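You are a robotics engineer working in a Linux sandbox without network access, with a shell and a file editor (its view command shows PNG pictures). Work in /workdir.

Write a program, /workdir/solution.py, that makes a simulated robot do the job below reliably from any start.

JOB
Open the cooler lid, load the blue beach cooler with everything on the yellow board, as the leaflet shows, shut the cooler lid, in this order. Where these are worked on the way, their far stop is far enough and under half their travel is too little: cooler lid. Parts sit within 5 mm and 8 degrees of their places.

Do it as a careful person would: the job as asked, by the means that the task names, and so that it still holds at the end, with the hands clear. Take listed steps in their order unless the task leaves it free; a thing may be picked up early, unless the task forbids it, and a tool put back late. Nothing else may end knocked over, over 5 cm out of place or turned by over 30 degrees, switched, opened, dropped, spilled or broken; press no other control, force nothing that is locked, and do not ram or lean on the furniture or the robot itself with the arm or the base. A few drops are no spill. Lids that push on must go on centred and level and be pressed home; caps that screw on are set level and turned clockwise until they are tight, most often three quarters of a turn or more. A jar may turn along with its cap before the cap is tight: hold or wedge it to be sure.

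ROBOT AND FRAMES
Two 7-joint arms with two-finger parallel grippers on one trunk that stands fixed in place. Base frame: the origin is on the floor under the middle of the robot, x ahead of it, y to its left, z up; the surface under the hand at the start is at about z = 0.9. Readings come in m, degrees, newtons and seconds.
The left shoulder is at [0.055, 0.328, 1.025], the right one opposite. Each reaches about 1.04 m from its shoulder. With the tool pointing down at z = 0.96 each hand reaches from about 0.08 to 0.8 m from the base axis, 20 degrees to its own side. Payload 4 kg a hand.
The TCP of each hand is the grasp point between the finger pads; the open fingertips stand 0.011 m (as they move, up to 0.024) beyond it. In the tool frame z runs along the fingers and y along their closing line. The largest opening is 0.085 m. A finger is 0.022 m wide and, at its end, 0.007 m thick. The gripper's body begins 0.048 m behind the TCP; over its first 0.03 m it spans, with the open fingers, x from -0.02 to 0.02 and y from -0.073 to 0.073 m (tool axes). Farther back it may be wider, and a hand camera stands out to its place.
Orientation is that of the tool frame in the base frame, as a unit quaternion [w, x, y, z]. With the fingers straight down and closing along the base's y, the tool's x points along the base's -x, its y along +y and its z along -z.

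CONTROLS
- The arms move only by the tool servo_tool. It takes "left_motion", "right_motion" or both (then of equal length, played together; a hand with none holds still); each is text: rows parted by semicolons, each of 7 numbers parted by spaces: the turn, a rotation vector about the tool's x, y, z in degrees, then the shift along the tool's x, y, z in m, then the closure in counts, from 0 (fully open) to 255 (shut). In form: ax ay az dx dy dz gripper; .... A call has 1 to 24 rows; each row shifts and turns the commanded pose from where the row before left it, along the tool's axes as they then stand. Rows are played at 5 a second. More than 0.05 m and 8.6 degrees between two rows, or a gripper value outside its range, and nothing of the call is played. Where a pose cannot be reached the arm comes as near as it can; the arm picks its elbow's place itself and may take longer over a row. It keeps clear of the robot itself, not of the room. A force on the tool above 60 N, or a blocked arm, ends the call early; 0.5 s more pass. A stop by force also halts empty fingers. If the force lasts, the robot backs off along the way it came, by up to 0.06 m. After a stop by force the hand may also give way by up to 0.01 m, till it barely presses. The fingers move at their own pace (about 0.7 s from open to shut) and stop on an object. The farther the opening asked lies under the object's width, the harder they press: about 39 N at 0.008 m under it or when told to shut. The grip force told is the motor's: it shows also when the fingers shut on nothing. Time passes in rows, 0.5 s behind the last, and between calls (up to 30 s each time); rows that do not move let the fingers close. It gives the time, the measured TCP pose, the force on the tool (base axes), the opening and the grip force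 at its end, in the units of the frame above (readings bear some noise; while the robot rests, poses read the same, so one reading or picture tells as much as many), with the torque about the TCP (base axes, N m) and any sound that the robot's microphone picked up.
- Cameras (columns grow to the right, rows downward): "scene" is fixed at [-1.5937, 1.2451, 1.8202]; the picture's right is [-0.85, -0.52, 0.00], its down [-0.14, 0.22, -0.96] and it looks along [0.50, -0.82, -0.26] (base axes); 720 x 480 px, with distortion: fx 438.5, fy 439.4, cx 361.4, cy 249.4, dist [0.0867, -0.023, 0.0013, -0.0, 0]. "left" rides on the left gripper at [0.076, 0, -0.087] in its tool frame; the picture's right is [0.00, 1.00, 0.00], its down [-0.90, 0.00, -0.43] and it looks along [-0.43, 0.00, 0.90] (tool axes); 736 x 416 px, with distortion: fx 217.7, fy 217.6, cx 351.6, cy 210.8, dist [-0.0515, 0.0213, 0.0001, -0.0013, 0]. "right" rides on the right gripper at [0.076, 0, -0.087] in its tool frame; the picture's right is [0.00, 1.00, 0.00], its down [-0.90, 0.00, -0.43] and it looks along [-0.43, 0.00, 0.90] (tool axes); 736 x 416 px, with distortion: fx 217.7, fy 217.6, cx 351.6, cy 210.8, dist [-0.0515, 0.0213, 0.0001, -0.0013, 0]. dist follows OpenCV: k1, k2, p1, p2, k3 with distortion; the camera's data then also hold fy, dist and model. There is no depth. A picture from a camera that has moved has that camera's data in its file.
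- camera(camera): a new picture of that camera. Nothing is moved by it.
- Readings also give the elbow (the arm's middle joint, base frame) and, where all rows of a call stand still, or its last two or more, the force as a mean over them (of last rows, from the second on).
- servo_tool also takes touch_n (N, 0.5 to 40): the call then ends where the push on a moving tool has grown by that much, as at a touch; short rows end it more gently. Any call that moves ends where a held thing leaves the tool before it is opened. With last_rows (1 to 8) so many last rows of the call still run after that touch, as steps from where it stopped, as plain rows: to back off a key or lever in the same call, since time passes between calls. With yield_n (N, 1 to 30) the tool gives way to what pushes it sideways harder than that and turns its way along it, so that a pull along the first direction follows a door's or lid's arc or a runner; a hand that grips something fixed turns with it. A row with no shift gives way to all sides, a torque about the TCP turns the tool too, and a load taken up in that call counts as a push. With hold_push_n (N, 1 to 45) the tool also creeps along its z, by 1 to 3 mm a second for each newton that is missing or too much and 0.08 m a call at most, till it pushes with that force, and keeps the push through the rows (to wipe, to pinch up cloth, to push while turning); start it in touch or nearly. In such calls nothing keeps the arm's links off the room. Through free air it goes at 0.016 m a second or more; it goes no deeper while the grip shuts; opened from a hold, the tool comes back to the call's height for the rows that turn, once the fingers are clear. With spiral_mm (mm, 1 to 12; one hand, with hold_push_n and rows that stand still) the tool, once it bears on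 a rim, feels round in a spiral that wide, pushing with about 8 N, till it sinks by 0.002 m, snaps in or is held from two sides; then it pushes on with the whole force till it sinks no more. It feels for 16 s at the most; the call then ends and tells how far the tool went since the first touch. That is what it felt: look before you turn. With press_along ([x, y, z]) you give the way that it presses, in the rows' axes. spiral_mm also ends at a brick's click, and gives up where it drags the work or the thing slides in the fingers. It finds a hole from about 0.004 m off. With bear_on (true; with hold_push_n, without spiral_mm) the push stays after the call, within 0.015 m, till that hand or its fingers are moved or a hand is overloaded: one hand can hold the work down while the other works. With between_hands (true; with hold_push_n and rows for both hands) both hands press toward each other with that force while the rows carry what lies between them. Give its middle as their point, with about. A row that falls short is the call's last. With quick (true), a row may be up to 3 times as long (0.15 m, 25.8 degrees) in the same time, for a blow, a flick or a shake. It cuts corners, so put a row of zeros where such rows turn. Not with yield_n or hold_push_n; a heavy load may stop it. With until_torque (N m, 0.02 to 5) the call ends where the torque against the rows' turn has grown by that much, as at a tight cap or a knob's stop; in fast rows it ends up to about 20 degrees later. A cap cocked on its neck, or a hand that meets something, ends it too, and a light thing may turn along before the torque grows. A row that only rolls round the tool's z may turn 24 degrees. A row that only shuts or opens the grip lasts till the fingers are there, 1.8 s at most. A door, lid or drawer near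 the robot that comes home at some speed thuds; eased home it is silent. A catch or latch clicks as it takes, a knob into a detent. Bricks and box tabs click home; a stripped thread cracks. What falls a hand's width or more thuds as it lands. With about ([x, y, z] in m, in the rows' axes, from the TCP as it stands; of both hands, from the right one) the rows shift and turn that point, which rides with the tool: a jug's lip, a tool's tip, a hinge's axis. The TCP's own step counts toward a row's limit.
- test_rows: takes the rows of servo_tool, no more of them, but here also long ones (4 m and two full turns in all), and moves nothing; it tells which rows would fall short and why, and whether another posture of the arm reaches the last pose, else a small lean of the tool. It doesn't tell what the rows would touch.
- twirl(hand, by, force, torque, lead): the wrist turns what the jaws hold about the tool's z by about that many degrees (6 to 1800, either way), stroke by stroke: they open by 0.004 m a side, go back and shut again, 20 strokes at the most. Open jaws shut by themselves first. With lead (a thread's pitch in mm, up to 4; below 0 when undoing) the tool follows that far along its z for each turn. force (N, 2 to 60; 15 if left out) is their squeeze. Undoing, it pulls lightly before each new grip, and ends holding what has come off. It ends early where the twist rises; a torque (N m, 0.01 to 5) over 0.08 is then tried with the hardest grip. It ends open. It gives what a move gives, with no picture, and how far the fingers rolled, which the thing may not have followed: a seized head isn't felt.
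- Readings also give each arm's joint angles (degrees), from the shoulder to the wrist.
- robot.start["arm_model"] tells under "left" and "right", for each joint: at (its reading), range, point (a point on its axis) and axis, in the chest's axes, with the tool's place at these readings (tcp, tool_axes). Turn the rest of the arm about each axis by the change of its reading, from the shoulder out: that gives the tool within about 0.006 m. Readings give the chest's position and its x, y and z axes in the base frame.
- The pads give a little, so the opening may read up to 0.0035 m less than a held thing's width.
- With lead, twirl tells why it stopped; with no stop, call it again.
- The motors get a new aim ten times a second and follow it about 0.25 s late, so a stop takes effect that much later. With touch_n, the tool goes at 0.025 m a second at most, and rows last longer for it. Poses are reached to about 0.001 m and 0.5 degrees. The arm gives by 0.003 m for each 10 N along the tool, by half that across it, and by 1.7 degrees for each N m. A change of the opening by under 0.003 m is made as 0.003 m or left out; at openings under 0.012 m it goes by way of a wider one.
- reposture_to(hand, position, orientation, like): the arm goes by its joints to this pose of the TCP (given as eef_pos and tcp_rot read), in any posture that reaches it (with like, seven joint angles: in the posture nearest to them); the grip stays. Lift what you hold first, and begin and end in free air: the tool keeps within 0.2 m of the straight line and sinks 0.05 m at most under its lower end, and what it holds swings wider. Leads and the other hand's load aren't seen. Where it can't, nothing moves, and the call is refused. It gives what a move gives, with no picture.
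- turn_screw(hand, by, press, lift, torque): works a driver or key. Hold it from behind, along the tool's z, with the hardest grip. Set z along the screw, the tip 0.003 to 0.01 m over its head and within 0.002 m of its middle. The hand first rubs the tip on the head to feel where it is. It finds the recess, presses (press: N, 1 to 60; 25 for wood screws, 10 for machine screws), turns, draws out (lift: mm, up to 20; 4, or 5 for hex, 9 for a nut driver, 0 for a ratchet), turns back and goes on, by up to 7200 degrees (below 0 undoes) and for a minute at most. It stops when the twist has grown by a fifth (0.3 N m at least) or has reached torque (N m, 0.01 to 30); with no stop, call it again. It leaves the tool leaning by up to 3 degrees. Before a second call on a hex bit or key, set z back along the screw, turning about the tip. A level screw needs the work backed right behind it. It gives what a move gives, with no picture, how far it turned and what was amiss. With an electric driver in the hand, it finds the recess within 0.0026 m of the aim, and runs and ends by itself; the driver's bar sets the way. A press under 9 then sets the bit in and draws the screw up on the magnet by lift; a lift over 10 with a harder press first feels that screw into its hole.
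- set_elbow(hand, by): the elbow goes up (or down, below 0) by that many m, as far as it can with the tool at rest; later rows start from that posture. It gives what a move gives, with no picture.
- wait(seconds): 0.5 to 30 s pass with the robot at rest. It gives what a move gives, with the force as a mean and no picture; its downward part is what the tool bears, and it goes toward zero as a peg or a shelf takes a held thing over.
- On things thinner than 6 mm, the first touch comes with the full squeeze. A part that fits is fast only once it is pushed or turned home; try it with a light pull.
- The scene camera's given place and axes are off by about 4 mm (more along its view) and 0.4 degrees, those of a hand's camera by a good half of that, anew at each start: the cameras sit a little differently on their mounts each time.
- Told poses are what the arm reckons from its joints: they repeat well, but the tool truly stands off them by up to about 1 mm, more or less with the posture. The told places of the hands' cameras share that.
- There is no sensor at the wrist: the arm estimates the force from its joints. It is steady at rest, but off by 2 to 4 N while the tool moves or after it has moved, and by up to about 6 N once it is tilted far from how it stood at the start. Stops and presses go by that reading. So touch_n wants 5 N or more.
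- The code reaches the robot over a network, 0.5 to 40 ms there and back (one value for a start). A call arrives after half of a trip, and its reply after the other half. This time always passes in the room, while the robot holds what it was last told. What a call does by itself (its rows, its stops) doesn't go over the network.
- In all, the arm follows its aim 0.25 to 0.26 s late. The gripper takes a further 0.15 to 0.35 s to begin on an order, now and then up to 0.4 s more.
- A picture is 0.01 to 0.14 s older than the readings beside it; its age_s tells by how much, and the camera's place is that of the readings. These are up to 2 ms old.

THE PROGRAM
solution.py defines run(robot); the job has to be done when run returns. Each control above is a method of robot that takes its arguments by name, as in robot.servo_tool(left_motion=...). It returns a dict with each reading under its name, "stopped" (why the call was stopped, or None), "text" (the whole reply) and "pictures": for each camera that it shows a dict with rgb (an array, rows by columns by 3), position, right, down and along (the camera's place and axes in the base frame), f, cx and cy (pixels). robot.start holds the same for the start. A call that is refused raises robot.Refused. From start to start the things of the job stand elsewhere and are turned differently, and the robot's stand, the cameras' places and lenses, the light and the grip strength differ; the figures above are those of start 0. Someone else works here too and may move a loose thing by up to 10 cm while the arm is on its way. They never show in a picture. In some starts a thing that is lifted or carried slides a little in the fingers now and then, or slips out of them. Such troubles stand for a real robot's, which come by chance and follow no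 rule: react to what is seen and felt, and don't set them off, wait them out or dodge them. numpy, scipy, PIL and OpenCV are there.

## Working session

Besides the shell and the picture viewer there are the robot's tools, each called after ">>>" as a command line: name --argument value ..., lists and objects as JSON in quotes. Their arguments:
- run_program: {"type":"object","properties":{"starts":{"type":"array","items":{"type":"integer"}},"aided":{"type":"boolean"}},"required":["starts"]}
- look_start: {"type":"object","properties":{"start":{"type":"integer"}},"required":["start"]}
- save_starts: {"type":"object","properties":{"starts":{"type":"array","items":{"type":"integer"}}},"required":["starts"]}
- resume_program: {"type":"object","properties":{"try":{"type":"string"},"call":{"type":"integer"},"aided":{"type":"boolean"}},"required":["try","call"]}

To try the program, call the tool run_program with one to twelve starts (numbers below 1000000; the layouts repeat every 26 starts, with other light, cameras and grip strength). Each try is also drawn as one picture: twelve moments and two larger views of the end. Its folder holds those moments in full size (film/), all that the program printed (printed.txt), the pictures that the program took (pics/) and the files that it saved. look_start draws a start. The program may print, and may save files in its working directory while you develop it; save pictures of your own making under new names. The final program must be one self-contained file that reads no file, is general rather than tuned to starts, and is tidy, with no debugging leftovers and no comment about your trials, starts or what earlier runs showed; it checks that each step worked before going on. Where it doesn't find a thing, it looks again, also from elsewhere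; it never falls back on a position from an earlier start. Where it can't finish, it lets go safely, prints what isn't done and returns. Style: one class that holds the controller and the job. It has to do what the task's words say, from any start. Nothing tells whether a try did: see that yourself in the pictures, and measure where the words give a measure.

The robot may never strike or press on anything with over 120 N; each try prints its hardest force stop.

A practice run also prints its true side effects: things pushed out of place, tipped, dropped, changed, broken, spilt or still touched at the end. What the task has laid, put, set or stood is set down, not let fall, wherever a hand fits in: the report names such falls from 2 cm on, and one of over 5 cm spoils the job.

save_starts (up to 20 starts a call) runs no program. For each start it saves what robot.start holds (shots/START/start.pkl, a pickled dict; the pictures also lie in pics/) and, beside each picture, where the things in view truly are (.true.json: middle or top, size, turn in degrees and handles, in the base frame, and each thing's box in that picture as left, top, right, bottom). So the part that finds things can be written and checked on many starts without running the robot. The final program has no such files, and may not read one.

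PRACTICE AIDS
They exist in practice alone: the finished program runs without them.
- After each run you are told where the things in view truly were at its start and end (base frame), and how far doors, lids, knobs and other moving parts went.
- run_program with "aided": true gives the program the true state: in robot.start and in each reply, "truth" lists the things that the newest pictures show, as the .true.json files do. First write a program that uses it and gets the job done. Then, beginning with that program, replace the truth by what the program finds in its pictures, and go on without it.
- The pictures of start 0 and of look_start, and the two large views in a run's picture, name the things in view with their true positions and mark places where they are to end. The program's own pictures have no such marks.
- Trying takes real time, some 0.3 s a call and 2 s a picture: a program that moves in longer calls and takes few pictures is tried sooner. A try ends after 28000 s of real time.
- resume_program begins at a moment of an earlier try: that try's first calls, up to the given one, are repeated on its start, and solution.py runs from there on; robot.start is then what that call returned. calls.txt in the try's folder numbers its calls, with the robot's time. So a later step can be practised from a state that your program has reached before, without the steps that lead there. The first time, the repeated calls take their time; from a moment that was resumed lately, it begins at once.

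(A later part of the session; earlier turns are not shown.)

```bash
cd /workdir && cat src/geo.py src/shapes.py
```

```text
from contextlib import suppress
from dataclasses import dataclass
from itertools import product

import cv2
import numpy as np
from scipy.spatial.transform import Rotation

COUNTER = 0.900
BOARD = COUNTER + 0.012
RIM = COUNTER + 0.165
FLOOR = COUNTER + 0.018
OPENING = 0.0852


def shift(x=0.0, y=0.0, z=0.0):
    pose = np.eye(4)
    pose[:3, 3] = x, y, z
    return pose


def turn(axis, degrees):
    pose = np.eye(4)
    pose[:3, :3] = Rotation.from_euler(axis, degrees, degrees=True).as_matrix()
    return pose


def nudge(change):
    """The pose of a shift (m) and a rotation vector (radians), given as six numbers."""
    pose = shift(*change[:3])
    pose[:3, :3] = Rotation.from_rotvec(change[3:]).as_matrix()
    return pose


def offset(pose):
    return np.r_[pose[:3, 3], Rotation.from_matrix(pose[:3, :3]).as_rotvec()]


def tool(yaw=0.0, pitch=0.0, spin=0.0):
    """Fingers down with the camera ahead, then pitched up, turned to a heading and spun about the fingers."""
    return turn("z", yaw) @ turn("y", -pitch) @ turn("x", 180) @ turn("z", spin)


def place(pose, points):
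    return np.asarray(points) @ pose[:3, :3].T + pose[:3, 3]


def inv(pose):
    return np.linalg.inv(pose)


def heading(pose):
    return np.degrees(np.arctan2(pose[1, 0], pose[0, 0]))


def wrap(angle, period=360.0):
    return (angle + period / 2) % period - period / 2


def gap(a, b):
    change = offset(inv(a) @ b)
    return np.linalg.norm(change[:3]), np.degrees(np.linalg.norm(change[3:]))


def blend(a, b, share):
    return a @ nudge(share * offset(inv(a) @ b))


def at_height(pose, z):
    return shift(z=z - pose[2, 3]) @ pose


def plumbed(pose):
    """The tool's pose, turned the short way until the fingers point down and a little ahead."""
    fingers, wanted = pose[:3, 2], tool(0, 15)[:3, 2]
    turned = pose.copy()
    turned[:3, :3] = Rotation.from_rotvec(unit(np.cross(fingers, wanted)) * np.arccos(min(fingers @ wanted, 1))).as_matrix() @ pose[:3, :3]
    return turned


def unit(vectors):
    return vectors / (np.linalg.norm(vectors, axis=-1, keepdims=True) + 1e-12)


def fingertip(width):
    """How far the fingertips stand beyond the grasp point at this opening."""
    return 0.011 + 0.93 * (np.sqrt(0.05715 ** 2 - (0.0376 - (OPENING - width) / 2) ** 2) - 0.043)


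# Straight outlines of one open finger and of the palm, in the tool frame (two ends each).
FINGER_EDGES = np.array([
    (11.0, 49.4, 7.2, 11.0, 44.0, 7.1), (8.0, 42.1, 8.8, -8.0, 43.7, 12.5), (-11.0, 43.1, 5.4, -11.0, 43.0, -25.5),
    (11.0, 44.5, 2.9, 11.0, 44.5, -25.1), (11.0, 49.8, -5.4, 11.0, 49.7, -25.5), (11.0, 49.3, -26.9, 11.0, 45.7, -26.8),
    (16.0, 31.4, -47.6, 16.0, 21.8, -58.9), (12.8, 70.9, -63.2, 12.8, 73.6, -42.4), (9.5, 15.8, -48.7, 9.5, 9.1, -48.7),
    (9.1, 7.2, -48.7, 9.1, 1.5, -50.3), (6.6, 68.8, -33.6, 6.6, 63.4, -31.7),
]) / 1000
# What one half of the gripper covers in the picture, open and shut.
FINGERS = np.array([
    [(11, 0, -48), (11, 26, -48), (-11, 43, -27), (-11, 43, 12), (11, 42, 10), (11, 56, 8), (13, 76, -34), (13, 76, -75)],
    [(11, 0, -48), (11, 0, -30), (-11, 0, -14), (-11, 0, 23), (11, 0, 21), (11, 14, 20), (13, 35, -21), (13, 68, -75)],
]) / 1000
ON_EDGE = turn("x", 90)
WALLS = (0.169, 0.191, 0.238, 0.272, 0.318, 0.352)  # of the holders, to either side of the board's middle


def finger_shape():
    ends = np.r_[FINGER_EDGES, FINGER_EDGES * [1, -1, 1, 1, -1, 1]]
    return Shape().edges(ends[:, :3], ends[:, 3:], [1, 0, 0], [1, 0, 0], True)


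def lid_shape():
    shape = Shape().prism(rounded(0.1055, 0.144, 0.027), RIM + 0.005, RIM + 0.0223)
    return shape.box((-0.1237, -0.1), (-0.04, 0.04), (RIM + 0.0108, RIM + 0.0155))


def cooler_shape(shut):
    if shut:
        return lid_shape().prism(rounded(0.104, 0.144, 0.025), RIM - 0.036, RIM)
    shape = Shape().prism(rounded(0.104, 0.144, 0.025), RIM - 0.036, RIM, hides=False).drawn(rounded(0.0856, 0.125, 0.014), RIM)
    for side in (1, -1):
        shape.box(sorted((0.0865 * side, 0.103 * side)), (-0.13, 0.13), (COUNTER, RIM - 0.001), seen=False)
        shape.box((-0.09, 0.09), sorted((0.126 * side, 0.143 * side)), (COUNTER, RIM - 0.001), seen=False)
    return shape


def board_shape():
    shape = Shape().prism(rounded(0.105, 0.46, 0.013), COUNTER, BOARD)
    for side in (1, -1):
        for y in WALLS:
            shape.box((-0.05, 0.05), (y * side - 0.0023, y * side + 0.0023), (BOARD, BOARD + 0.0325))
        shape.prism(circle(0.0085, 0, 0.41 * side, 12), BOARD, BOARD + 0.032)
    return shape


def insert_shape():
    shape = Shape().prism(rounded(0.0835, 0.1232, 0.0135), 0, 0.016).box((-0.0153, 0.0153), (-0.005, 0.005), (0.02, 0.122))
    for side in (1, -1):
        shape.box(sorted((0.0593 * side, 0.0633 * side)), (-0.122, 0.122), (0.016, 0.055))
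        for y, half in ((0.0156, 0.0013), (0.0561, 0.0037), (0.0977, 0.0015), (0.1207, 0.0014)):
            shape.box((-0.0593, 0.0593), (y * side - half, y * side + half), (0.016, 0.055))
        shape.prism(circle(0.0089, 0.048 * side, 0, 12), 0.02, 0.096).drawn(circle(0.004, 0.048 * side, 0, 12), 0.096)
    return shape


def stone_shape():
    shape = Shape().box((-0.0553, 0.0553), (-0.0067, 0.0067), (0, 0.0773))
    return shape.box((-0.0148, 0.0148), (-0.0065, 0.0065), (0.0773, 0.105))


def pack_shape():
    angles = np.linspace(-1.0, np.pi + 1.0, 28)
    return Shape().prism(np.c_[0.0574 * np.cos(angles), 0.0487 + 0.0574 * np.sin(angles)], -0.0126, 0.0126, ON_EDGE)


def labelled_pack_shape():
    label = [(-0.031, 0.0425), (0.031, 0.0425), (0.031, 0.0885), (-0.031, 0.0885)]
    return pack_shape().drawn(label, 0.013, ON_EDGE).drawn(label, 0.013, turn("z", 180) @ ON_EDGE)


def thermometer_shape():
    return Shape().prism(circle(0.0156), 0, 0.014).prism(circle(0.0028, count=12), -0.0432, 0)


def marker_shape():
    return Shape().box((-0.0055, 0.0055), (-0.0147, 0.0147), (0.0004, 0.0275)).prism(circle(0.0028, count=12), -0.0432, 0)


@dataclass
class Part:
    shape: Shape
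    colour: str
    spots: np.ndarray  # points that show that colour from above
    seat: np.ndarray  # its place in the insert
    hold: np.ndarray  # the tool's pose in its frame as it is loaded
    width: float  # between the fingers
    holders: tuple = ()  # where along the board it may stand
    head: float = 0.0  # a pin's length above its stem


def stone(side):
    spots = [(x, 0, 0.105 if abs(x) < 0.015 else 0.078) for x in (-0.045, -0.03, -0.008, 0.008, 0.03, 0.045)]
    hold = shift(z=0.089) @ tool(90 * side, 28) @ shift(z=-fingertip(0.03))
    return Part(stone_shape(), "grey", spots, shift(0, 0.1095 * side, 0.02), hold, 0.031, (0.18 * side, -0.18 * side))


def pack(colour, y):
    spots = place(ON_EDGE, np.c_[circle(0.057, 0, 0.0487, 36)[5:14], np.zeros(9)])
    hold = shift(z=0.0485) @ tool(0, 24) @ shift(z=-0.036 - fingertip(0.026))
    return Part(pack_shape(), colour, spots, shift(0, y, 0.02), hold, 0.026, (-0.335, -0.255, 0.255, 0.335))


def pin(shape, colour, tube, head, width, grasp):
    spots = [(0, y, head * share) for y in (-0.01, 0, 0.01) for share in (0.3, 0.8)]
    hold = shift(*grasp) @ tool(0, 24, 180) @ shift(z=-fingertip(width))
    return Part(shape, colour, spots, shift(tube, 0, 0.099), hold, width, head=head)


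def rim_holds():
    """Holds on a pack with its y upward: cost, opening, and the tool's pose in its frame before and after shutting.

    One finger slants under the rim; shutting brings the pack in line with the fingers."""
    for around, aside, slant, depth in product(range(-105, 106, 15), (-25, 0, 25), (0, 15, 30, 42, 52), (0.026, 0.018)):
        edge = MIDDLE @ turn("y", around) @ shift(0, -0.0126, 0.0574) @ turn("y", 180 + aside)
        sin, cos = np.sin(np.radians(slant)), np.cos(np.radians(slant))
        play = 0.003 + (0.003 + 0.0002 * abs(aside)) * sin
        opening = (0.0295 + depth * sin) / cos + play
        if opening < OPENING:
            ahead = shift(z=depth - fingertip(opening))
            yield (slant / 100 + abs(aside) / 200 - 40 * (depth - 0.026), opening,
                   edge @ turn("x", slant) @ shift(y=opening / 2 - play) @ ahead, edge @ shift(y=0.0126) @ ahead)


def handle_holds():
    """The same for a stone, which is taken by the sides of its handle."""
    for pitch, depth in product(range(-60, 61, 10), (0.003, 0, -0.003, -0.005)):
        hold = shift(z=0.093) @ tool(90, pitch) @ shift(z=depth - fingertip(0.03))
        yield 60 * (0.003 - depth), 0.046, hold, hold


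# The leaflet's parts in the order of loading. A part's frame is under its foot, a pin's under its head.
PARTS = {
    "insert": Part(insert_shape(), "grey", [(x, 0, 0.122) for x in (-0.01, 0, 0.01)], np.eye(4),
                   shift(z=0.1) @ tool(0, 22) @ shift(z=0.004 - fingertip(0.01)), 0.01),
    "left stone": stone(1),
    "right stone": stone(-1),
    "yellow pack": pack("yellow", 0.0785),
    "blue pack": pack("blue", 0.0355),
    "green pack": pack("green", -0.0785),
    "red pack": pack("red", -0.0355),
    "thermometer": pin(thermometer_shape(), "grey", 0.048, 0.014, 0.032, (0.002, 0, 0.004)),
    "marker": pin(marker_shape(), "orange", -0.048, 0.028, 0.030, (-0.0057, 0, 0.008)),
}
OPEN_COOLER, SHUT_COOLER, LID, TRAY = cooler_shape(False), cooler_shape(True), lid_shape(), board_shape()
LABELLED_PACK = labelled_pack_shape()
MIDDLE = shift(z=0.0487)  # of a stone or pack, in its frame
COOLER_BULK = Shape().box((-0.105, 0.105), (-0.145, 0.145), (COUNTER, RIM)).box((-0.145, 0), (-0.165, 0.165), (0.97, 1.03))
INSERT_BULK = Shape().box((-0.088, 0.088), (-0.128, 0.128), (0, 0.058))
HINGE = shift(0.107, 0, RIM + 0.001)
NEEDLE = 53  # the needle's heading on the upright dial, as the leaflet shows it
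DIAL_HOLD = shift(0.008, 0, 0.011) @ tool(0, 24) @ shift(z=-fingertip(0.031))
```

```bash
cd /workdir && cat src/eye.py src/find.py
```

```text
CAMERA = shift(0.0757, 0, -0.0875) @ turn("y", -25.5) @ turn("z", 90)
# Ranges of hue and of saturation.
TINTS = {"red": (-25, 18, 0.45, 1), "orange": (12, 37, 0.35, 1), "yellow": (37, 62, 0.45, 1), "green": (66, 160, 0.35, 1),
         "blue": (195, 260, 0.3, 1), "grey": (0, 360, 0, 0.42)}


class Shape:
    """A rigid thing made of convex prisms: their edges are looked for, their faces hide what lies behind."""

    def __init__(self):
        self.ends, self.sides = np.zeros((0, 2, 3)), np.zeros((0, 2, 3))
        self.sharp, self.owner, self.solids = np.zeros(0, bool), np.zeros(0, int), []

    def edges(self, a, b, one, other, sharp, owner=-1):
        a, b, one, other = np.broadcast_arrays(a, b, one, other)
        self.ends = np.concatenate([self.ends, np.stack([a, b], 1)])
        self.sides = np.concatenate([self.sides, np.stack([one, other], 1)])
        self.sharp = np.r_[self.sharp, np.broadcast_to(sharp, len(a))]
        self.owner = np.r_[self.owner, np.full(len(a), owner)]
        return self

    def drawn(self, outline, z, frame=np.eye(4)):
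        ring = place(frame, np.c_[outline, np.full(len(outline), z)])
        return self.edges(ring, np.roll(ring, -1, 0), frame[:3, 2], frame[:3, 2], True)

    def prism(self, outline, low, high, frame=np.eye(4), seen=True, hides=True):
        bottom, top = (place(frame, np.c_[outline, np.full(len(outline), z)]) for z in (low, high))
        up = frame[:3, 2]
        walls = unit(np.cross(np.roll(top, -1, 0) - top, up))
        owner = len(self.solids) if hides else -1
        if seen:
            self.edges(top, np.roll(top, -1, 0), walls, up, True, owner)
            self.edges(bottom, np.roll(bottom, -1, 0), walls, -up, True, owner)
            before = np.roll(walls, 1, 0)
            self.edges(bottom, top, walls, before, (walls * before).sum(1) < 0.5, owner)
        if hides:
            normals = np.r_[walls, [up, -up]]
            self.solids.append((normals, (normals * np.r_[top, top[:1], bottom[:1]]).sum(1) + 0.0002))
        return self

    def box(self, x, y, z, **options):
        return self.prism([(x[0], y[0]), (x[1], y[0]), (x[1], y[1]), (x[0], y[1])], *z, **options)

    def covers(self, eye, points, owners=None):
        """Which points lie behind or inside a solid, seen from the eye (all in the shape's frame)."""
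        hidden = np.zeros(len(points), bool)
        for index, (normals, levels) in enumerate(self.solids):
            height = points @ normals.T - levels
            climb = normals @ eye - levels - height
            with np.errstate(divide="ignore", invalid="ignore"):
                cut = -height / climb
            enter = np.where(climb < 0, cut, 0).max(1, initial=0)
            leave = np.where(climb >= 0, cut, 1).min(1, initial=1)
            hidden |= (enter < leave) & (owners != index)
        return hidden

    def outline(self, eye, pitch):
        """Points along the edges that show from the eye, their directions, and the outward side of silhouettes."""
        facing = (self.sides * (eye - self.ends[:, :1])).sum(2) > 0
        rim = facing[:, 0] != facing[:, 1]
        chosen = np.flatnonzero(rim | (self.sharp & facing[:, 0]))
        a, b = self.ends[chosen, 0], self.ends[chosen, 1]
        rays = a - eye
        extent = np.cumsum(np.linalg.norm(np.cross(b - a, unit(rays)), axis=1) / np.linalg.norm((a + b) / 2 - eye, axis=1))
        marks = np.arange(pitch / 2, extent[-1], pitch) if len(extent) else np.zeros(0)
        edge = np.searchsorted(extent, marks)
        start = np.r_[0, extent][edge]
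        points = a[edge] + (b - a)[edge] * ((marks - start) / (extent[edge] - start))[:, None]
        keep = ~self.covers(eye, points, self.owner[chosen][edge])
        outward = self.sides[chosen].sum(1) * rim[chosen, None]
        return points[keep], unit(b - a)[edge[keep]], outward[edge[keep]]


def circle(radius, x=0.0, y=0.0, count=24):
    angles = np.arange(count) * 2 * np.pi / count
    return np.c_[x + radius * np.cos(angles), y + radius * np.sin(angles)]


def rounded(x, y, radius):
    quarter = circle(radius, x - radius, y - radius, 16)[:5]
    return np.concatenate([quarter, quarter[::-1] * [-1, 1], -quarter, quarter[::-1] * [1, -1]])


class View:
    """A picture of a hand's camera, with the means to compare shapes with it."""

    def __init__(self, picture, mount, opening):
        self.pose = shift(*picture["position"])
        axes = np.array([picture["right"], picture["down"], picture["along"]]).T
        self.pose[:3, :3] = Rotation.from_matrix(axes).as_matrix()
        self.tool = self.pose @ inv(CAMERA)
        self.pose = self.pose @ mount
        self.focal = np.array([picture["f"], picture.get("fy", picture["f"])])
        self.centre = np.array([picture["cx"], picture["cy"]])
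        self.lens = np.array(picture.get("dist", np.zeros(5)), float)
        self.rgb = cv2.GaussianBlur(picture["rgb"].astype(np.float32), (0, 0), 0.6)
        self.hsv, self.tints = cv2.cvtColor(self.rgb, cv2.COLOR_RGB2HSV), {}
        dx, dy = (cv2.Sobel(self.rgb, cv2.CV_32F, *order, scale=1 / 8) for order in ((1, 0), (0, 1)))
        xx, yy, xy = (dx * dx).mean(2), (dy * dy).mean(2), (dx * dy).mean(2)
        energy = xx + yy
        self.grain = np.dstack([xx - yy, 2 * xy]) / (0.5 * (energy + cv2.dilate(energy, np.ones((3, 3)))) + 6)[..., None]
        self.free = np.ones(energy.shape, np.float32)
        self.free[[0, 1, -2, -1]] = self.free[:, [0, 1, -2, -1]] = 0
        if opening is not None:
            share = np.clip(opening / OPENING, 0, 1)
            half = share * FINGERS[0] + (1 - share) * FINGERS[1]
            outline = self.project(place(self.tool, np.r_[half, half[::-1] * [1, -1, 1]]))
            cv2.fillPoly(self.free, [outline.round().astype(np.int32)], 0)
            self.free = cv2.erode(self.free, np.ones((7, 7)))

    def project(self, points):
        local = (points - self.pose[:3, 3]) @ self.pose[:3, :3]
        depth = np.maximum(local[..., 2], 1e-3)
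        x, y = np.clip(local[..., 0] / depth, -3, 3), np.clip(local[..., 1] / depth, -3, 3)
        k1, k2, p1, p2, k3 = self.lens
        r = x * x + y * y
        gain = 1 + r * (k1 + r * (k2 + r * k3))
        bent = x * gain + 2 * p1 * x * y + p2 * (r + 2 * x * x), y * gain + p1 * (r + 2 * y * y) + 2 * p2 * x * y
        return np.stack(bent, -1) * self.focal + self.centre

    def read(self, image, pixels):
        grid = pixels.astype(np.float32).reshape(-1, pixels.shape[-2], 2)
        values = cv2.remap(image, grid, None, cv2.INTER_LINEAR)
        return values.reshape(pixels.shape[:-1] + image.shape[2:])

    def tint(self, colour):
        """Where the picture has this colour."""
        if colour not in self.tints:
            first, last, least, most = TINTS[colour]
            hue, saturation, value = cv2.split(self.hsv)
            inside = ((hue - first) % 360 < last - first) & (least <= saturation) & (saturation <= most) & (value > 12)
            self.tints[colour] = inside * self.free
        return self.tints[colour]

    def normals(self, points, along):
        ahead = unit(self.project(points + 0.0005 * along) - self.project(points))
        return ahead[:, ::-1] * [1, -1]

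    def outline(self, shape, pose, pitch, others=()):
        """The shape's edge points that this picture can show, in the base frame, and their normals in the picture."""
        eye = self.pose[:3, 3]
        points, along, outward = shape.outline(place(inv(pose), eye), pitch / self.focal[0])
        points, along, outward = place(pose, points), along @ pose[:3, :3].T, outward @ pose[:3, :3].T
        keep = self.read(self.free, self.project(points)) > 0.9 if len(points) else np.zeros(0, bool)
        for other, where in others:
            keep &= ~other.covers(place(inv(where), eye), place(inv(where), points))
        return points[keep], self.normals(points[keep], along[keep])

    def nearest_edges(self, pixels, normals, reach):
        """How far along each normal the nearest good edge of that direction lies, and how good it is."""
        steps = np.arange(-reach - 1, reach + 1.01, 0.5)
        lines = pixels[:, None] + steps[:, None] * normals[:, None]
        aside = normals[:, None, ::-1] * [1, -1]
        profile = sum(self.read(self.rgb, lines + k * aside) for k in (-1, 0, 1)) / 3
        slope = np.linalg.norm(profile[:, 2:] - profile[:, :-2], axis=2)
        before, here, after = slope[:, :-2], slope[:, 1:-1], slope[:, 2:]
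        doubled = np.c_[normals[:, 0] ** 2 - normals[:, 1] ** 2, 2 * normals[:, 0] * normals[:, 1]]
        agreement = (self.read(self.grain, lines[:, 2:-2]) * doubled[:, None]).sum(2)
        quality = np.where((here >= before) & (here > after), np.clip(agreement, 0, 1), 0)
        merit = quality * here ** 0.3 * np.exp(-(steps[2:-2] / reach) ** 2)
        rows, best = np.arange(len(pixels)), merit.argmax(1)
        a, b, c = before[rows, best], here[rows, best], after[rows, best]
        fraction = np.clip(0.25 * (a - c) / np.minimum(a - 2 * b + c, -1e-6), -0.25, 0.25)
        return steps[2:-2][best] + fraction, quality[rows, best]


def lattice(x=0.0, y=0.0, z=0.0, step=0.002):
    axes = [np.arange(-int(half / step), int(half / step) + 1) * step for half in (x, y, z)]
    return np.stack(np.meshgrid(*axes), -1).reshape(-1, 3)


def search(views, shape, poses, shifts, others=(), pitch=5, blur=1.0, toll=0.0):
    """For each pose, the shift (base axes) at which the pictures' edges run most like the shape's; best first.

    The toll is what each metre of shift takes off the score."""
    fields = [cv2.GaussianBlur(view.grain * view.free[..., None], (0, 0), blur) for view in views]
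    found = []
    for pose in poses:
        total, count = np.zeros(len(shifts)), 12
        for view, field in zip(views, fields):
            points, normals = view.outline(shape, pose, pitch, others)
            if len(points):
                doubled = np.c_[normals[:, 0] ** 2 - normals[:, 1] ** 2, 2 * normals[:, 0] * normals[:, 1]]
                pixels = view.project((points + shifts[:, None]).astype(np.float32))
                total += (view.read(field, pixels) * doubled).sum((1, 2))
                count += len(points)
        scores = total / count - toll * np.linalg.norm(shifts, axis=1)
        found.append((scores.max(), shift(*shifts[scores.argmax()]) @ pose))
    return sorted(found, key=lambda item: -item[0])


def fit(views, shape, guess, spread, others=(), reaches=(3, 2, 1.5, 1.5), about=(0, 0, 0)):
    """Draws a shape onto the pictures' edges. The spread (mm and degrees, own axes) says how far it may go.

    Gives the pose and the share of the shape's visible edges that the pictures bear out."""
    scale, pivot = np.asarray(spread) * np.repeat([0.001, np.pi / 180], 3), shift(*about)
    change, support = np.zeros(6), 0.0

    def posed(amounts):
        return guess @ pivot @ nudge(amounts * scale) @ inv(pivot)

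    for reach in reaches:
        pose = posed(change)
        slopes, misses, qualities = [], [], []
        for view in views:
            points, normals = view.outline(shape, pose, 2.5, others)
            if len(points):
                pixels, local = view.project(points), place(inv(pose), points)
                moved = [view.project(place(posed(change + 1e-3 * axis), local)) for axis in np.eye(6)]
                slopes.append(((np.array(moved) - pixels) * normals).sum(2).T / 1e-3)
                miss, quality = view.nearest_edges(pixels, normals, reach)
                misses.append(miss)
                qualities.append(quality)
        if sum(map(len, misses)) < 12:
            return guess, 0.0
        slopes, misses, qualities = map(np.concatenate, (slopes, misses, qualities))
        step = np.zeros(6)
        for width in (reach, reach / 2, reach / 3, reach / 3):
            weights = qualities / (1 + ((misses - slopes @ step) / width) ** 2) ** 2
            step = np.linalg.solve(slopes.T * weights @ slopes + np.eye(6), slopes.T @ (weights * misses) - change)
        change += step
        support = np.mean(np.minimum(qualities / 0.5, 1) / (1 + (misses - slopes @ step) ** 4))
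    return posed(change), support


def camera_mount(picture):
    """How the camera really sits on its hand, from where the open fingers show in the picture."""
    view, fingers = View(picture, np.eye(4), None), finger_shape()
    guess = search([view], fingers, [view.tool], lattice(0.006, 0.006, 0.011, 0.001), blur=1.5)[0][1]
    pose, support = fit([view], fingers, guess, (4, 4, 6, 0.4, 0.4, 0.4), reaches=(4, 3, 2, 1.5, 1.5))
    return inv(CAMERA) @ inv(pose) @ view.tool @ CAMERA, support


def turns(axis, angles):
    return [turn(axis, angle) for angle in angles]


def seek(view, shape, frame, x, y, attitudes, step, spread, others=(), about=(0, 0, 0), count=2, keep=None):
    """The best matches of a shape within x and y of a level frame, as poses with their support."""
    xs, ys = (np.linspace(-half, half, 2 * int(np.ceil(half / 12 / step)) + 1)[1::2] for half in (x, y))
    poses = [frame @ shift(a, b) @ attitude for a in xs for b in ys for attitude in attitudes]
    shifts = lattice(x / len(xs) + step / 2, y / len(ys) + step / 2, 0, step) @ frame[:3, :3].T
    found = search([view], shape, poses, shifts, others, pitch=4 if step < 0.003 else 8, blur=max(1.0, step / 0.0025))
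    kept = [pose for _, pose in found if keep is None or keep(pose)]
    fits = [fit([view], shape, pose, spread, others, about=about) for pose in kept[:count]]
    return sorted(fits, key=lambda item: -item[1])


def shade(view, part, pose, colour=None):
    """How much of the part's top has its colour, or the given one."""
    return view.read(view.tint(colour or part.colour), view.project(place(pose, part.spots))).mean()


def find_cooler(view, near, shut, x, y):
    shape = SHUT_COOLER if shut else OPEN_COOLER
    yaws, step = ((-3, 0, 3), 0.002) if x < 0.05 else (range(-24, 25, 6), 0.005)
    return seek(view, shape, at_height(near, 0), x, y, turns("z", yaws), step, (4, 4, 1.5, 0, 0, 2), count=3)[0]


def find_lid(view, cooler):
    """How many degrees the lid stands open."""
    poses = [cooler @ HINGE @ turn("y", angle) @ inv(HINGE) for angle in range(0, 114, 2)]
    return gap(cooler, search([view], LID, poses, lattice(0.002, 0.002, 0.002), blur=1.5)[0][1])[1]


def find_standing(view, part, board, frame, x, y, attitudes, step, count=2, least=0.57):
    """A part that stands or leans on the board near the frame, or None."""
    spread = (3, 2, 0.7, 1, 0.3, 1) if part.holders and attitudes[0][2, 2] > 0.999 else (3, 3, 2, 2, 2, 2)
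    fits = seek(view, part.shape, frame, x, y, attitudes, step, spread, [(TRAY, board)], (0, 0, 0.05), count,
                lambda pose: shade(view, part, pose) > 0.5)
    return next((pose for pose, support in fits if support > least and shade(view, part, pose) > 0.65), None)


def find_fallen(views, name, board, y):
    """The pose of a stone or pack that leans or lies about that far along the board, and its support."""
    part, eye = PARTS[name], views[0].pose[:3, 3]
    shape = LABELLED_PACK if "pack" in name else part.shape
    body = place(MIDDLE @ ON_EDGE, np.c_[circle(0.047 if "pack" in name else 0.025), np.zeros(24)])

    def coloured(pose, view):
        return view.read(view.tint(part.colour), view.project(place(pose, body))).mean() > 0.5

    def rests(pose):
        return -0.007 < pose[2, 3] - rested(board, shape, pose)[2, 3] < 0.04

    attitudes = [turn("z", yaw) @ turn("x", lean) @ inv(MIDDLE) for yaw in range(-60, 61, 12) for lean in range(-108, 109, 12)]
    tiles = [board @ shift(x, y + along, BOARD + 0.047) for x, along in product((-0.055, 0.025, 0.105), (-0.16, -0.08, 0, 0.08, 0.16))]
    rough = search(views[:1], shape, [a @ b for a, b in product(tiles, attitudes)], lattice(0.04, 0.04, 0, 0.004), pitch=7, blur=1.5)
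    middles, found = [(pose @ MIDDLE)[:3, 3] for _, pose in rough if coloured(pose, views[0])], []
    for _ in range(3):
        if middles:
            middle = middles[0]
            shifts = lattice(0.012, 0.012, 0, 0.004)[:, None] + np.arange(-0.044, 0.045, 0.004)[:, None] * unit(middle - eye)
            poses = [shift(*(middle - board[:3, 3])) @ board @ attitude for attitude in attitudes]
            found += search(views, shape, poses, shifts.reshape(-1, 3), pitch=7, blur=1.5)
            middles = [other for other in middles if np.linalg.norm(other - middle) > 0.02]
    guesses = [pose for _, pose in sorted(found, key=lambda item: -item[0]) if rests(pose)][:20]
    fits = [fit(views, shape, pose, (4, 4, 4, 6, 6, 6), [(TRAY, board)], (5, 4, 3, 2, 1.5, 1.5), MIDDLE[:3, 3]) for pose in guesses]
    fits = [(pose, support) for pose, support in fits if rests(pose) and all(coloured(pose, view) for view in views)]
    return max(fits, key=lambda item: item[1], default=(None, 0.0))


def overshoot(view, pose):
    """How much longer a pin's stem looks in the picture than it should at this pose."""
    grid = np.stack(np.meshgrid(0, [-0.0045, -0.0013, 0.0013, 0.0045], -np.arange(0.028, 0.06, 0.0003), indexing="ij"), -1)[0]
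    rgb = np.log(view.read(view.rgb, view.project(place(pose, grid))) + 12)
    contrast = np.linalg.norm(rgb[::2] - rgb[1::2], axis=2).sum(0)
    return -grid[0, np.cumsum(contrast - 0.4 * np.median(contrast[:45])).argmax(), 2] - 0.0454


def find_held(view, part, guess, dangling=False):
    """The pose of a part that may have slid or swivelled between the pads, and its support."""
    swivels = np.arange(-15, 16, 1.5) if part.head else range(-70, 71, 2) if dangling else (0,)
    pivot = view.tool @ shift(z=0.016 * dangling)
    poses = [pivot @ turn("y", angle) @ inv(pivot) @ guess for angle in swivels]
    found = search([view], part.shape, poses, lattice(0.009, 0, 0.012, 0.001) @ view.tool[:3, :3].T, pitch=3, blur=0.8, toll=10)
    if part.head:
        fits = [fit([view], part.shape, pose, (1.5, 0.4, 1.5, 0.4, 0.05, 0.4), about=(0, 0, 0.007)) for _, pose in found]
        return max(fits, key=lambda item: item[1] - 100 * abs(overshoot(view, item[0])))
    closing = np.abs(guess[:3, :3].T @ view.tool[:3, 1])
    spread = np.r_[1.5 - 1.1 * closing, 0.4 + 2 * closing]
    return fit([view], part.shape, found[0][1], spread, about=place(inv(guess), view.tool[:3, 3]))


def find_dial(view, seat):
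    """The seated thermometer's pose, the heading of its red needle there in degrees, and the support."""
    part = PARTS["thermometer"]
    pose, support = seek(view, part.shape, seat, 0.005, 0.005, [np.eye(4)], 0.001, (2, 2, 1, 1, 1, 0), about=(0, 0, part.head))[0]

    def face(points):
        return np.log(view.read(view.rgb, view.project(place(pose, np.insert(points, 2, part.head, 2)))) + 12)

    centres = lattice(0.003, 0.003, 0, 0.00025)[:, None, :2]
    hub = centres[(face(centres + circle(0.003)) - face(centres + circle(0.0006)))[..., 0].mean(1).argmax()]
    rays = face(hub + circle(1.0, count=360)[:, None] * np.arange(0.003, 0.009, 0.0005)[:, None])
    redness = np.convolve(np.tile((rays[..., 0] - rays[..., 1]).mean(1), 3), np.hanning(31), "same")
    return pose, redness[360:720].argmax(), support


def find_board(view, near):
    """The board, as the rectangle of its size that holds the most yellow."""
    yellow, step, found = view.tint("yellow"), 0.004, []
    grid = np.stack(np.meshgrid(np.arange(-0.26, 0.26, step), np.arange(-0.7, 0.7, step), BOARD), -1)[:, :, 0]
    for yaw in range(-20, 21):
        frame = near @ turn("z", yaw)
        share = cv2.blur(view.read(yellow, view.project(place(frame, grid))), (53, 231), borderType=cv2.BORDER_CONSTANT)
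        x, y, _ = grid[share > share.max() - 0.002].mean(0)
        found.append((share.max(), frame @ shift(x, y)))
    share, guess = max(found, key=lambda item: item[0])
    pose, support = fit([view], TRAY, guess, (5, 5, 0, 0, 0, 1), reaches=(4, 3, 2, 1.5, 1.5))
    return pose, min(support, 2 * share)


def ground(board, points):
    x, y, _ = place(inv(board), points).T
    return np.where((abs(x) < 0.105) & (abs(y) < 0.46), BOARD, COUNTER)


def rested(board, shape, pose):
    """The pose lowered or raised until the shape touches the board or the counter."""
    points = place(pose, np.linspace(shape.ends[:, 0], shape.ends[:, 1], 9).reshape(-1, 3))
    return shift(z=(ground(board, points) - points[:, 2]).max()) @ pose


def spot_pins(view, name, board, x, y):
    """Likely places of a pin in a patch of the board's frame, best first: a head with a thin grey ridge running from it."""
    step, middle = 0.0015, PARTS[name].head / 2
    spans = [np.arange(low - 0.06, high + 0.06, step) for low, high in (x, y)]
    grid = np.stack(np.meshgrid(*spans, BOARD + 0.01), -1)[:, :, 0]
    pixels = view.project(place(board, grid))
    rgb, free, orange = (view.read(image, pixels) for image in (view.rgb, view.free, view.tint("orange")))
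    grey = np.clip((0.6 - cv2.cvtColor(rgb, cv2.COLOR_RGB2HSV)[..., 1]) / 0.2, 0, 1) * free
    sharp = np.log(rgb + 12) @ np.array([[1, 0, 0], [-1, -1, 0.5], [0, 1, 0]], np.float32)
    soft = cv2.GaussianBlur(sharp, (0, 0), 1.5)
    inside = np.clip(np.minimum(0.105 - abs(grid[..., 0]), 0.46 - abs(grid[..., 1])) / 0.006, 0, 1).astype(np.float32)

    def at(image, away):
        return cv2.warpAffine(image, np.c_[np.eye(2), -away / step], image.shape[1::-1], borderMode=cv2.BORDER_REPLICATE)

    def ridge(image, away):
        strength = np.maximum(((image - at(image, away)) * (image - at(image, -away))).sum(2), 0)
        return grey * strength / (strength + 0.04)

    blob, allowed = cv2.blur(orange, (13, 13)), 1
    if name == "thermometer":
        allowed = cv2.dilate(blob, np.ones((25, 25))) < 0.45
        yellow, known = (sum(at(image * inside, away) for away in circle(0.025, count=16)) for image in (1 - grey, free))
        blob = cv2.blur(grey * inside, (9, 9)) * np.minimum(yellow / np.maximum(known, 6), 1) ** 3
    scores = []
    for along in circle(1.0, count=48):
        across = along[::-1] * [1, -1]
        line = ridge(sharp, 0.007 * across)
        stem = sum(at(line, (middle + far) * along) for far in (0.009, 0.016, 0.023, 0.03, 0.037)) / 5
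        stem = np.maximum(stem - 0.5 * at(line, (middle + 0.057) * along), 0)
        scores.append(blob * (0.4 + 0.6 * stem))
        if name == "thermometer":
            slab = ridge(soft, 0.017 * along)
            disc = (at(slab, 0.009 * across) + at(slab, -0.009 * across) + ridge(soft, 0.023 * across)) / 3
            scores[-1] = np.maximum(scores[-1], stem * disc * (0.7 + 0.3 * cv2.dilate(inside, np.ones((21, 21)))))
    best, way = allowed * np.sqrt(np.max(scores, 0)), np.argmax(scores, 0) * 7.5
    peaks = (best == cv2.dilate(best, np.ones((21, 21)))) & (best > 0.35)
    peaks &= (abs(grid[..., :2] - [np.mean(x), np.mean(y)]) < [np.ptp(x) / 2, np.ptp(y) / 2]).all(2)
    found = [(score, board @ shift(*point) @ turn("z", yaw + 180) @ turn("y", 90) @ shift(z=-middle))
             for score, point, yaw in zip(best[peaks], grid[peaks], way[peaks])]
    return sorted(found, key=lambda item: -item[0])


def fit_pin(views, name, board, guess, others=()):
    """The pose of a pin whose head is near the guess's, out of the ways in which it can lie or stand."""
    part, middle = PARTS[name], PARTS[name].head / 2
    head = shift(*place(guess, [0, 0, middle]))
    rolls = (0, 90) if name == "marker" else (0,)
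    x, y, _ = np.abs(place(inv(board), head[:3, 3]))
    hooked = [(0, 0.032), (34, 0.007), (71, 0.027), (90, 0.032)] if x < 0.07 and 0.14 < y < 0.38 else []
    families = [(lift, [turn("z", yaw) @ turn("y", 90 + tilt) @ turn("z", roll) for yaw in range(0, 360, 6)])
                for tilt, lift in [(0, 0), (-17, 0), (-32, 0), (20, 0), *hooked] for roll in rolls]
    families.append((0, [turn("z", spin) @ turn("y", 180) for spin in range(0, 180, 15 if name == "marker" else 180)]))
    body, yellow = np.r_[part.spots, lattice(z=0.015, step=0.005) - [0, 0, 0.024]], views[-1].tint("yellow")
    fits = []
    for rank, (lift, attitudes) in enumerate(families):
        poses = [shift(z=lift) @ rested(board, part.shape, head @ attitude @ shift(z=-middle)) for attitude in attitudes]
        spread = (0.4, 2, 2, 4, 0.7, 0) if rank == 0 else (1, 2, 2, 4, 3, 6 * (name == "marker"))
        for score, pose in search(views, part.shape, poses, lattice(0.012, 0.012, 0, 0.0015), others, pitch=3, blur=0.7)[:2]:
            pose, support = fit(views, part.shape, pose, spread, others, about=(0, 0, middle))
            bare = views[-1].read(yellow, views[-1].project(place(pose, body))).mean()
            orange = shade(views[-1], part, pose, "orange")
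            support *= min(1, 0.4 + 1.5 * (orange if name == "marker" else 0.8 - orange))
            likely = 0.08 * pose[:3, 2] @ guess[:3, 2] + 0.03 * (rank == 0)
            fits.append((support + score - 0.3 * bare + likely, pose, support))
    return max(fits, key=lambda item: item[0])[1:]


def find_pins(view, name, board, others, x, y, guesses=()):
    """What looks like the pin in a patch of the board's frame, clear of the other things: merit, support and pose of each."""
    spots = spot_pins(view, name, board, x, y)
    for other, where in others:
        eye = place(inv(where), view.pose[:3, 3])
        spots = [spot for spot in spots if not other.covers(eye, place(inv(where) @ spot[1], [[0, 0, 0]]))[0]]
    fits = [(score, *fit_pin([view], name, board, guess)) for score, guess in spots[:3] + [(0.45, guess) for guess in guesses]]
    return [(2 * score + support, support, pose) for score, pose, support in fits]
```

```bash
cd /workdir && cat dev3/spy.py && cat dev3/res.py && cat dev3/x9.py dev3/x10.py dev3/w.py && cat dev3/chk.py && cat dev3/m2.py && ls runs | tail -5 && ls runs/052* | head -30
```

```text
import pickle, traceback, sys
_AID
PINS = {n: dict(stem=0.044) for n in ("thermometer", "marker")}
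class Spy(CoolerJob):
    def __init__(s, robot):
        s.log = open("log.txt", "w"); s.shots = []; s.last = things(robot.start); s.step = ""
        super().__init__(robot)
    def say(s, *a): print(f"{s.state['time_s']:6.1f}", *a, file=s.log, flush=True)
    def play(s, poses, step=0.04, **o):
        try: return super().play(poses, step, **o)
        finally:
            r = s.state
            if len(poses):
                extra = [l[:140] for l in r["text"].split("\n") if "heard" in l or "reach" in l]
                s.say(sys._getframe(1).f_code.co_name, sys._getframe(2).f_code.co_name, s.hand[0], poses[-1][:3, 3].round(3), "e", ((s.tcp()[:3, 3] - poses[-1][:3, 3]) * 1000).round(1), "F", s.reading("force"),
                      "w", s.reading("gripper_width"), s.reading("finger_force"), "J", np.round(s.reading("joint angles")).astype(int), (r["stopped"] or "")[:110], *extra)
    def look(s):
        v = super().look(); r = s.reply; s.last = things(r); p = dict(r["pictures"][s.hand]); p["rgb"] = None
        tag = sys._getframe(1).f_code.co_name + "<" + sys._getframe(2).f_code.co_name
        s.shots.append(dict(hand=s.hand, name=s.step, tag=tag, truth=s.last, pic=p, tcp=s.tcp(), width=s.reading("gripper_width"), time=s.state["time_s"], cooler=s.cooler, board=s.board, nest=s.nest, loaded=list(s.loaded)))
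        s.say("  LOOK", len(s.shots) - 1, s.step, tag); return v
    def judge(s, what, name, pose, limit):
        c = [t for t in s.last if t["name"] == NAMES.get(name, name.replace(" pack", " tortilla pack"))]
        if not c: s.say("    ", what, name, pose[:3, 3].round(3)); return
        t = min(c, key=lambda t: np.linalg.norm(np.array(t["centre"]) - pose[:3, 3]))
        mid = t["size"][2] / 2 - (0.044 if name in PINS else 0)
        e = (place(pose, [0, 0, mid]) - t["centre"]) * 1000
        tilt = np.degrees(np.arccos(np.clip(pose[2, 2], -1, 1))) - t.get("tilt", 0)
        s.say("    ", what, name, t["centre"], t.get("yaw"), t.get("tilt"), "err", e.round(1), round(tilt))
        if (np.linalg.norm(e) > limit or abs(tilt) > limit + 2) and (what != "locate" or np.linalg.norm(e) > 40): print(round(s.state["time_s"]), "OFF", what, name, e.round(), round(tilt))
    def see_standing(s, name, *a):
        p = super().see_standing(name, *a); s.judge("standing", name, p, 4.5); return p
    def see_pin(s, name, near, earlier=None):
        p, v = super().see_pin(name, near, earlier); s.judge("pin", name, p, 5 if earlier else 25); return p, v
    def locate_pin(s, name, *a):
        p = super().locate_pin(name, *a)
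        if p is not None: s.judge("locate", name, p, 25)
        else: s.say("     locate none")
        return p
    def aim(s, name, held, **k):
        h = super().aim(name, held, **k); s.judge("held", name, s.tcp() @ h, 3.5); s.say("     slide", (offset(inv(held) @ h) / np.repeat([1e-3, np.pi / 180], 3)).round(1)); return h
    def see_dial(s):
        p, a = super().see_dial(); t = [t for t in s.last if "therm" in t["name"]]
        if t: s.say("     dial", a, "true", round(wrap(heading(s.seat("insert")) - 90 - t[0]["yaw"])), ((p[:2, 3] - t[0]["centre"][:2]) * 1000).round(1), t[0]["tilt"])
        return p, a
    def lid_angle(s):
        a = super().lid_angle(); s.say("     lid", round(a)); return a
    def lower(s, *a):
        t = s.state["time_s"]; super().lower(*a); s.say("     lowered in", round(s.state["time_s"] - t))
        if s.state["time_s"] - t > 12: print(round(t), "SLOW lower", s.step, round(s.state["time_s"] - t))
    def back_off(s):
        tb = sys.exc_info()[2]
        where = [f.name for f in traceback.extract_tb(tb)][2:] if tb else []
        print("   at", round(s.state["time_s"]), "shot", len(s.shots) - 1, ">".join(w for w in where[-4:] if w != "move")); s.say("TROUBLE", sys.exc_info()[1], where); super().back_off()
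    def insist(s, what, *a):
        s.step = what; s.say("STEP", what); return super().insist(what, *a)
def run(robot):
    j = Spy(robot)
    try: j.run(); print(round(j.state["time_s"]))
    except Exception as e: print("CRASH", j.state["time_s"], repr(e)[:200], [(f.name, f.lineno) for f in traceback.extract_tb(e.__traceback__)])
    pickle.dump(j.shots, open("shots.pkl", "wb"))
# usage: res.py RUN SHOT [extra.py] : builds solution.py to go on from that look; prints the call number
exec(open('/workdir/dev3/ev.py').read())
import subprocess,re
run,i=sys.argv[1],int(sys.argv[2]); s=shots(run)[i]; st=run.split('start')[1]
M={h:mount(run,h).tolist() for h in ('left','right')}
call=int(os.path.basename(s['file']).split('_')[0]); 
code=f'''
_mounts = {M}
def run(robot):
    global camera_mount
    real = camera_mount; order = iter(("left", "right")); robot.start["pictures"] = dict(left=0, right=0)
    camera_mount = lambda p: (np.array(_mounts[next(order)]), 1.0)
    j = Spy(robot); camera_mount = real
    j.state = robot.wait(seconds=0.5); j.hand = {s['hand']!r}
    j.cooler, j.board, j.nest = (a and np.array(a) for a in {[None if s[k] is None else s[k].tolist() for k in ('cooler','board','nest')]})
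    j.loaded = {s['loaded']}
    try:
        if "practice" in globals(): practice(j)
        else:
            for name, part in PARTS.items():
                if name in j.loaded: continue
                load = j.load_pin if part.head else getattr(j, "load_" + name.split()[-1])
                print(name, j.insist(name, lambda: load(name), lambda: j.is_loaded(name), 3)); j.loaded.append(name); break
    except Exception as e: print("CRASH", j.state["time_s"], repr(e)[:200], [(f.name, f.lineno) for f in traceback.extract_tb(e.__traceback__)])
    pickle.dump(j.shots, open("shots.pkl", "wb"))
'''
open('/workdir/dev3/_res.py','w').write(code)
subprocess.run(['python3','/workdir/build.py','spy','/workdir/dev3/_res.py']+sys.argv[3:])
print(s['file'],s['time'],s['tag'])
for l in open(f'/workdir/runs/{run}/calls.txt'):
    if 'camera' in l and f"{s['time']:.1f}" in l: print(l[:100])
HOME = {"left stone": .18, "right stone": -.18, "yellow pack": -.255, "blue pack": .335, "green pack": .255, "red pack": -.335}
def true_slab(j, name):
    c = [t for t in j.last if t["name"] == NAMES.get(name, name.replace(" pack", " tortilla pack")) and t["centre"][0] < j.cooler[0, 3] - 0.1]
    if not c: return None
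    t = min(c, key=lambda t: abs(place(inv(j.board), t["centre"])[1] - j.likely[name])); return place(inv(j.board), t["centre"]).round(3).tolist(), t["yaw"], t["tilt"]
_su = Spy.stand_up
def stand_up(s, name, pose):
    t = true_slab(s, name); print("  fallen", len(s.shots) - 1, t, t and round(1000 * np.linalg.norm(place(inv(s.board) @ pose, [0, 0, .053]) - t[0]))); _su(s, name, pose)
Spy.stand_up = stand_up
def rescue(j, name, tries=4):
    load = getattr(j, "load_" + name.split()[-1]); j.step = name
    def act():
        if not j.failures: raise Trouble("staged")
        load(name)
    ok = j.insist(name, act, lambda: j.is_loaded(name), tries); print(name, ok, true_slab(j, name)); return ok
def practice(j):
    name = WHICH
    j.occupied = {HOME[n] for n in HOME if n not in j.loaded and n != name}; j.likely[name] = HOME[name]
    rescue(j, name, 3)
def peek(s):
    s.look(); print("     peek", len(s.shots) - 1, s.reading("gripper_width"), s.reading("force"), true_slab(s, s.step))
Spy.peek = peek
_move = Spy.move
def move(s, *poses, step=0.04):
    if sys._getframe(1).f_code.co_name in ("load_stone", "load_pack") and s.drops > 0 and len(poses) == 3 and step == 0.03:
        s.drops -= 1; rows = s.rows(poses, step, 7.5); k = int(s.rng.integers(*DROP_ROWS))
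        rows = rows[:k] + [r.rsplit(" ", 1)[0] + " 60" for r in rows[k:k + 3]]
        s.state = s.robot.servo_tool(**{f"{s.hand}_motion": "; ".join(rows)}); s.way_back = None; s.width = 0.065
        s.state = s.robot.wait(seconds=1); s.quiet = True
        raise Trouble(f"s{k}")
    _move(s, *poses, step=step)
Spy.move = move
DROP_ROWS = (1, 5)
def back_off(s):
    if getattr(s, "quiet", False): s.quiet = False; CoolerJob.back_off(s)
    else: _back(s)
_back = Spy.back_off; Spy.back_off = back_off
_su2 = Spy.stand_up
def stand_up2(s, name, pose): s.drops = 0; _su2(s, name, pose)
Spy.stand_up = stand_up2
Spy.peek = lambda s: (s.look(), s.say("     peek", true_slab(s, s.step)))
def run(robot):
    j = Spy(robot); j.rng = np.random.default_rng(int(abs(robot.start["pictures"]["left"]["f"]) * 1000) + SEED); j.drops = 0
    try:
        j.insist("open the lid", j.open_lid, j.is_open, 4)
        for name, part in list(PARTS.items())[:7]:
            load = getattr(j, "load_" + name.split()[-1]); j.drops = 0 if name == "insert" else 2
            if j.insist(name, lambda: load(name), lambda: j.is_loaded(name), 6): j.loaded.append(name)
            else:
                j.survey(); print("FAILED", name, true_slab(j, name)); j.overview = None; break
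    except Exception as e: print("CRASH", j.state["time_s"], repr(e)[:200], [(f.name, f.lineno) for f in traceback.extract_tb(e.__traceback__)])
    pickle.dump(j.shots, open("shots.pkl", "wb"))
SEED=0
exec(open('/workdir/dev3/ev.py').read())
import re
for d in sorted(glob.glob(f'/workdir/runs/{sys.argv[1]}_start*'),key=lambda d:int(d.split('start')[1])):
    run=os.path.basename(d)
    try: S=shots(run)
    except Exception as e: print(run,'no shots'); continue
    L=[s for s in S if 'look_inside' in s['tag']]
    if not L: print(run,'none'); continue
    s=L[-1]; ins=[t for t in s['truth'] if t['name']=='cooler insert']
    if not ins: print(run,'no insert'); continue
    I=shift(*ins[0]['centre'][:2])@turn('z',wrap(ins[0]['yaw']+90,180)); out=[]
    for n,p in PARTS.items():
        c=[t for t in s['truth'] if t['name']==NAMES.get(n,n.replace(' pack',' tortilla pack'))]
        if not c: out.append(n[:3]+'?'); continue
        t=min(c,key=lambda t:np.linalg.norm(place(inv(I),t['centre'])[:2]-p.seat[:2,3]))
        e=(place(inv(I),t['centre'])-[*p.seat[:2,3],0])*1000
        out.append(f"{n[:3]}({e[0]:.0f},{e[1]:.0f},{e[2]:.0f}|{t.get('tilt',0)},{wrap(t['yaw']-heading(I)+90,360 if n=='thermometer' else 180):.0f})")
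    print(run[4:],*out)
exec(open('/workdir/dev3/ev.py').read())
F=[];L=[]
for a in sys.argv[1].split(','):
    r,st,i=a.split(':'); s=shots(f'{r}_start{st}')[int(i)]; F.append(s['file']); L.append(f"{a} {s['name']} {s['tag']}")
montage(F,'v/a.png',cols=int(sys.argv[2]) if len(sys.argv)>2 else 2,labels=L,scale=float(sys.argv[3]) if len(sys.argv)>3 else 1)
051_start7
052_start2
052_start3
052_start6
052_start7
runs/052_start2:
calls.txt
film
film.png
log.txt
pics
printed.txt
shots.pkl
solution.py

runs/052_start3:
calls.txt
film
film.png
log.txt
pics
printed.txt
shots.pkl
solution.py

runs/052_start6:
calls.txt
film
film.png
log.txt
pics
printed.txt
shots.pkl
solution.py
```

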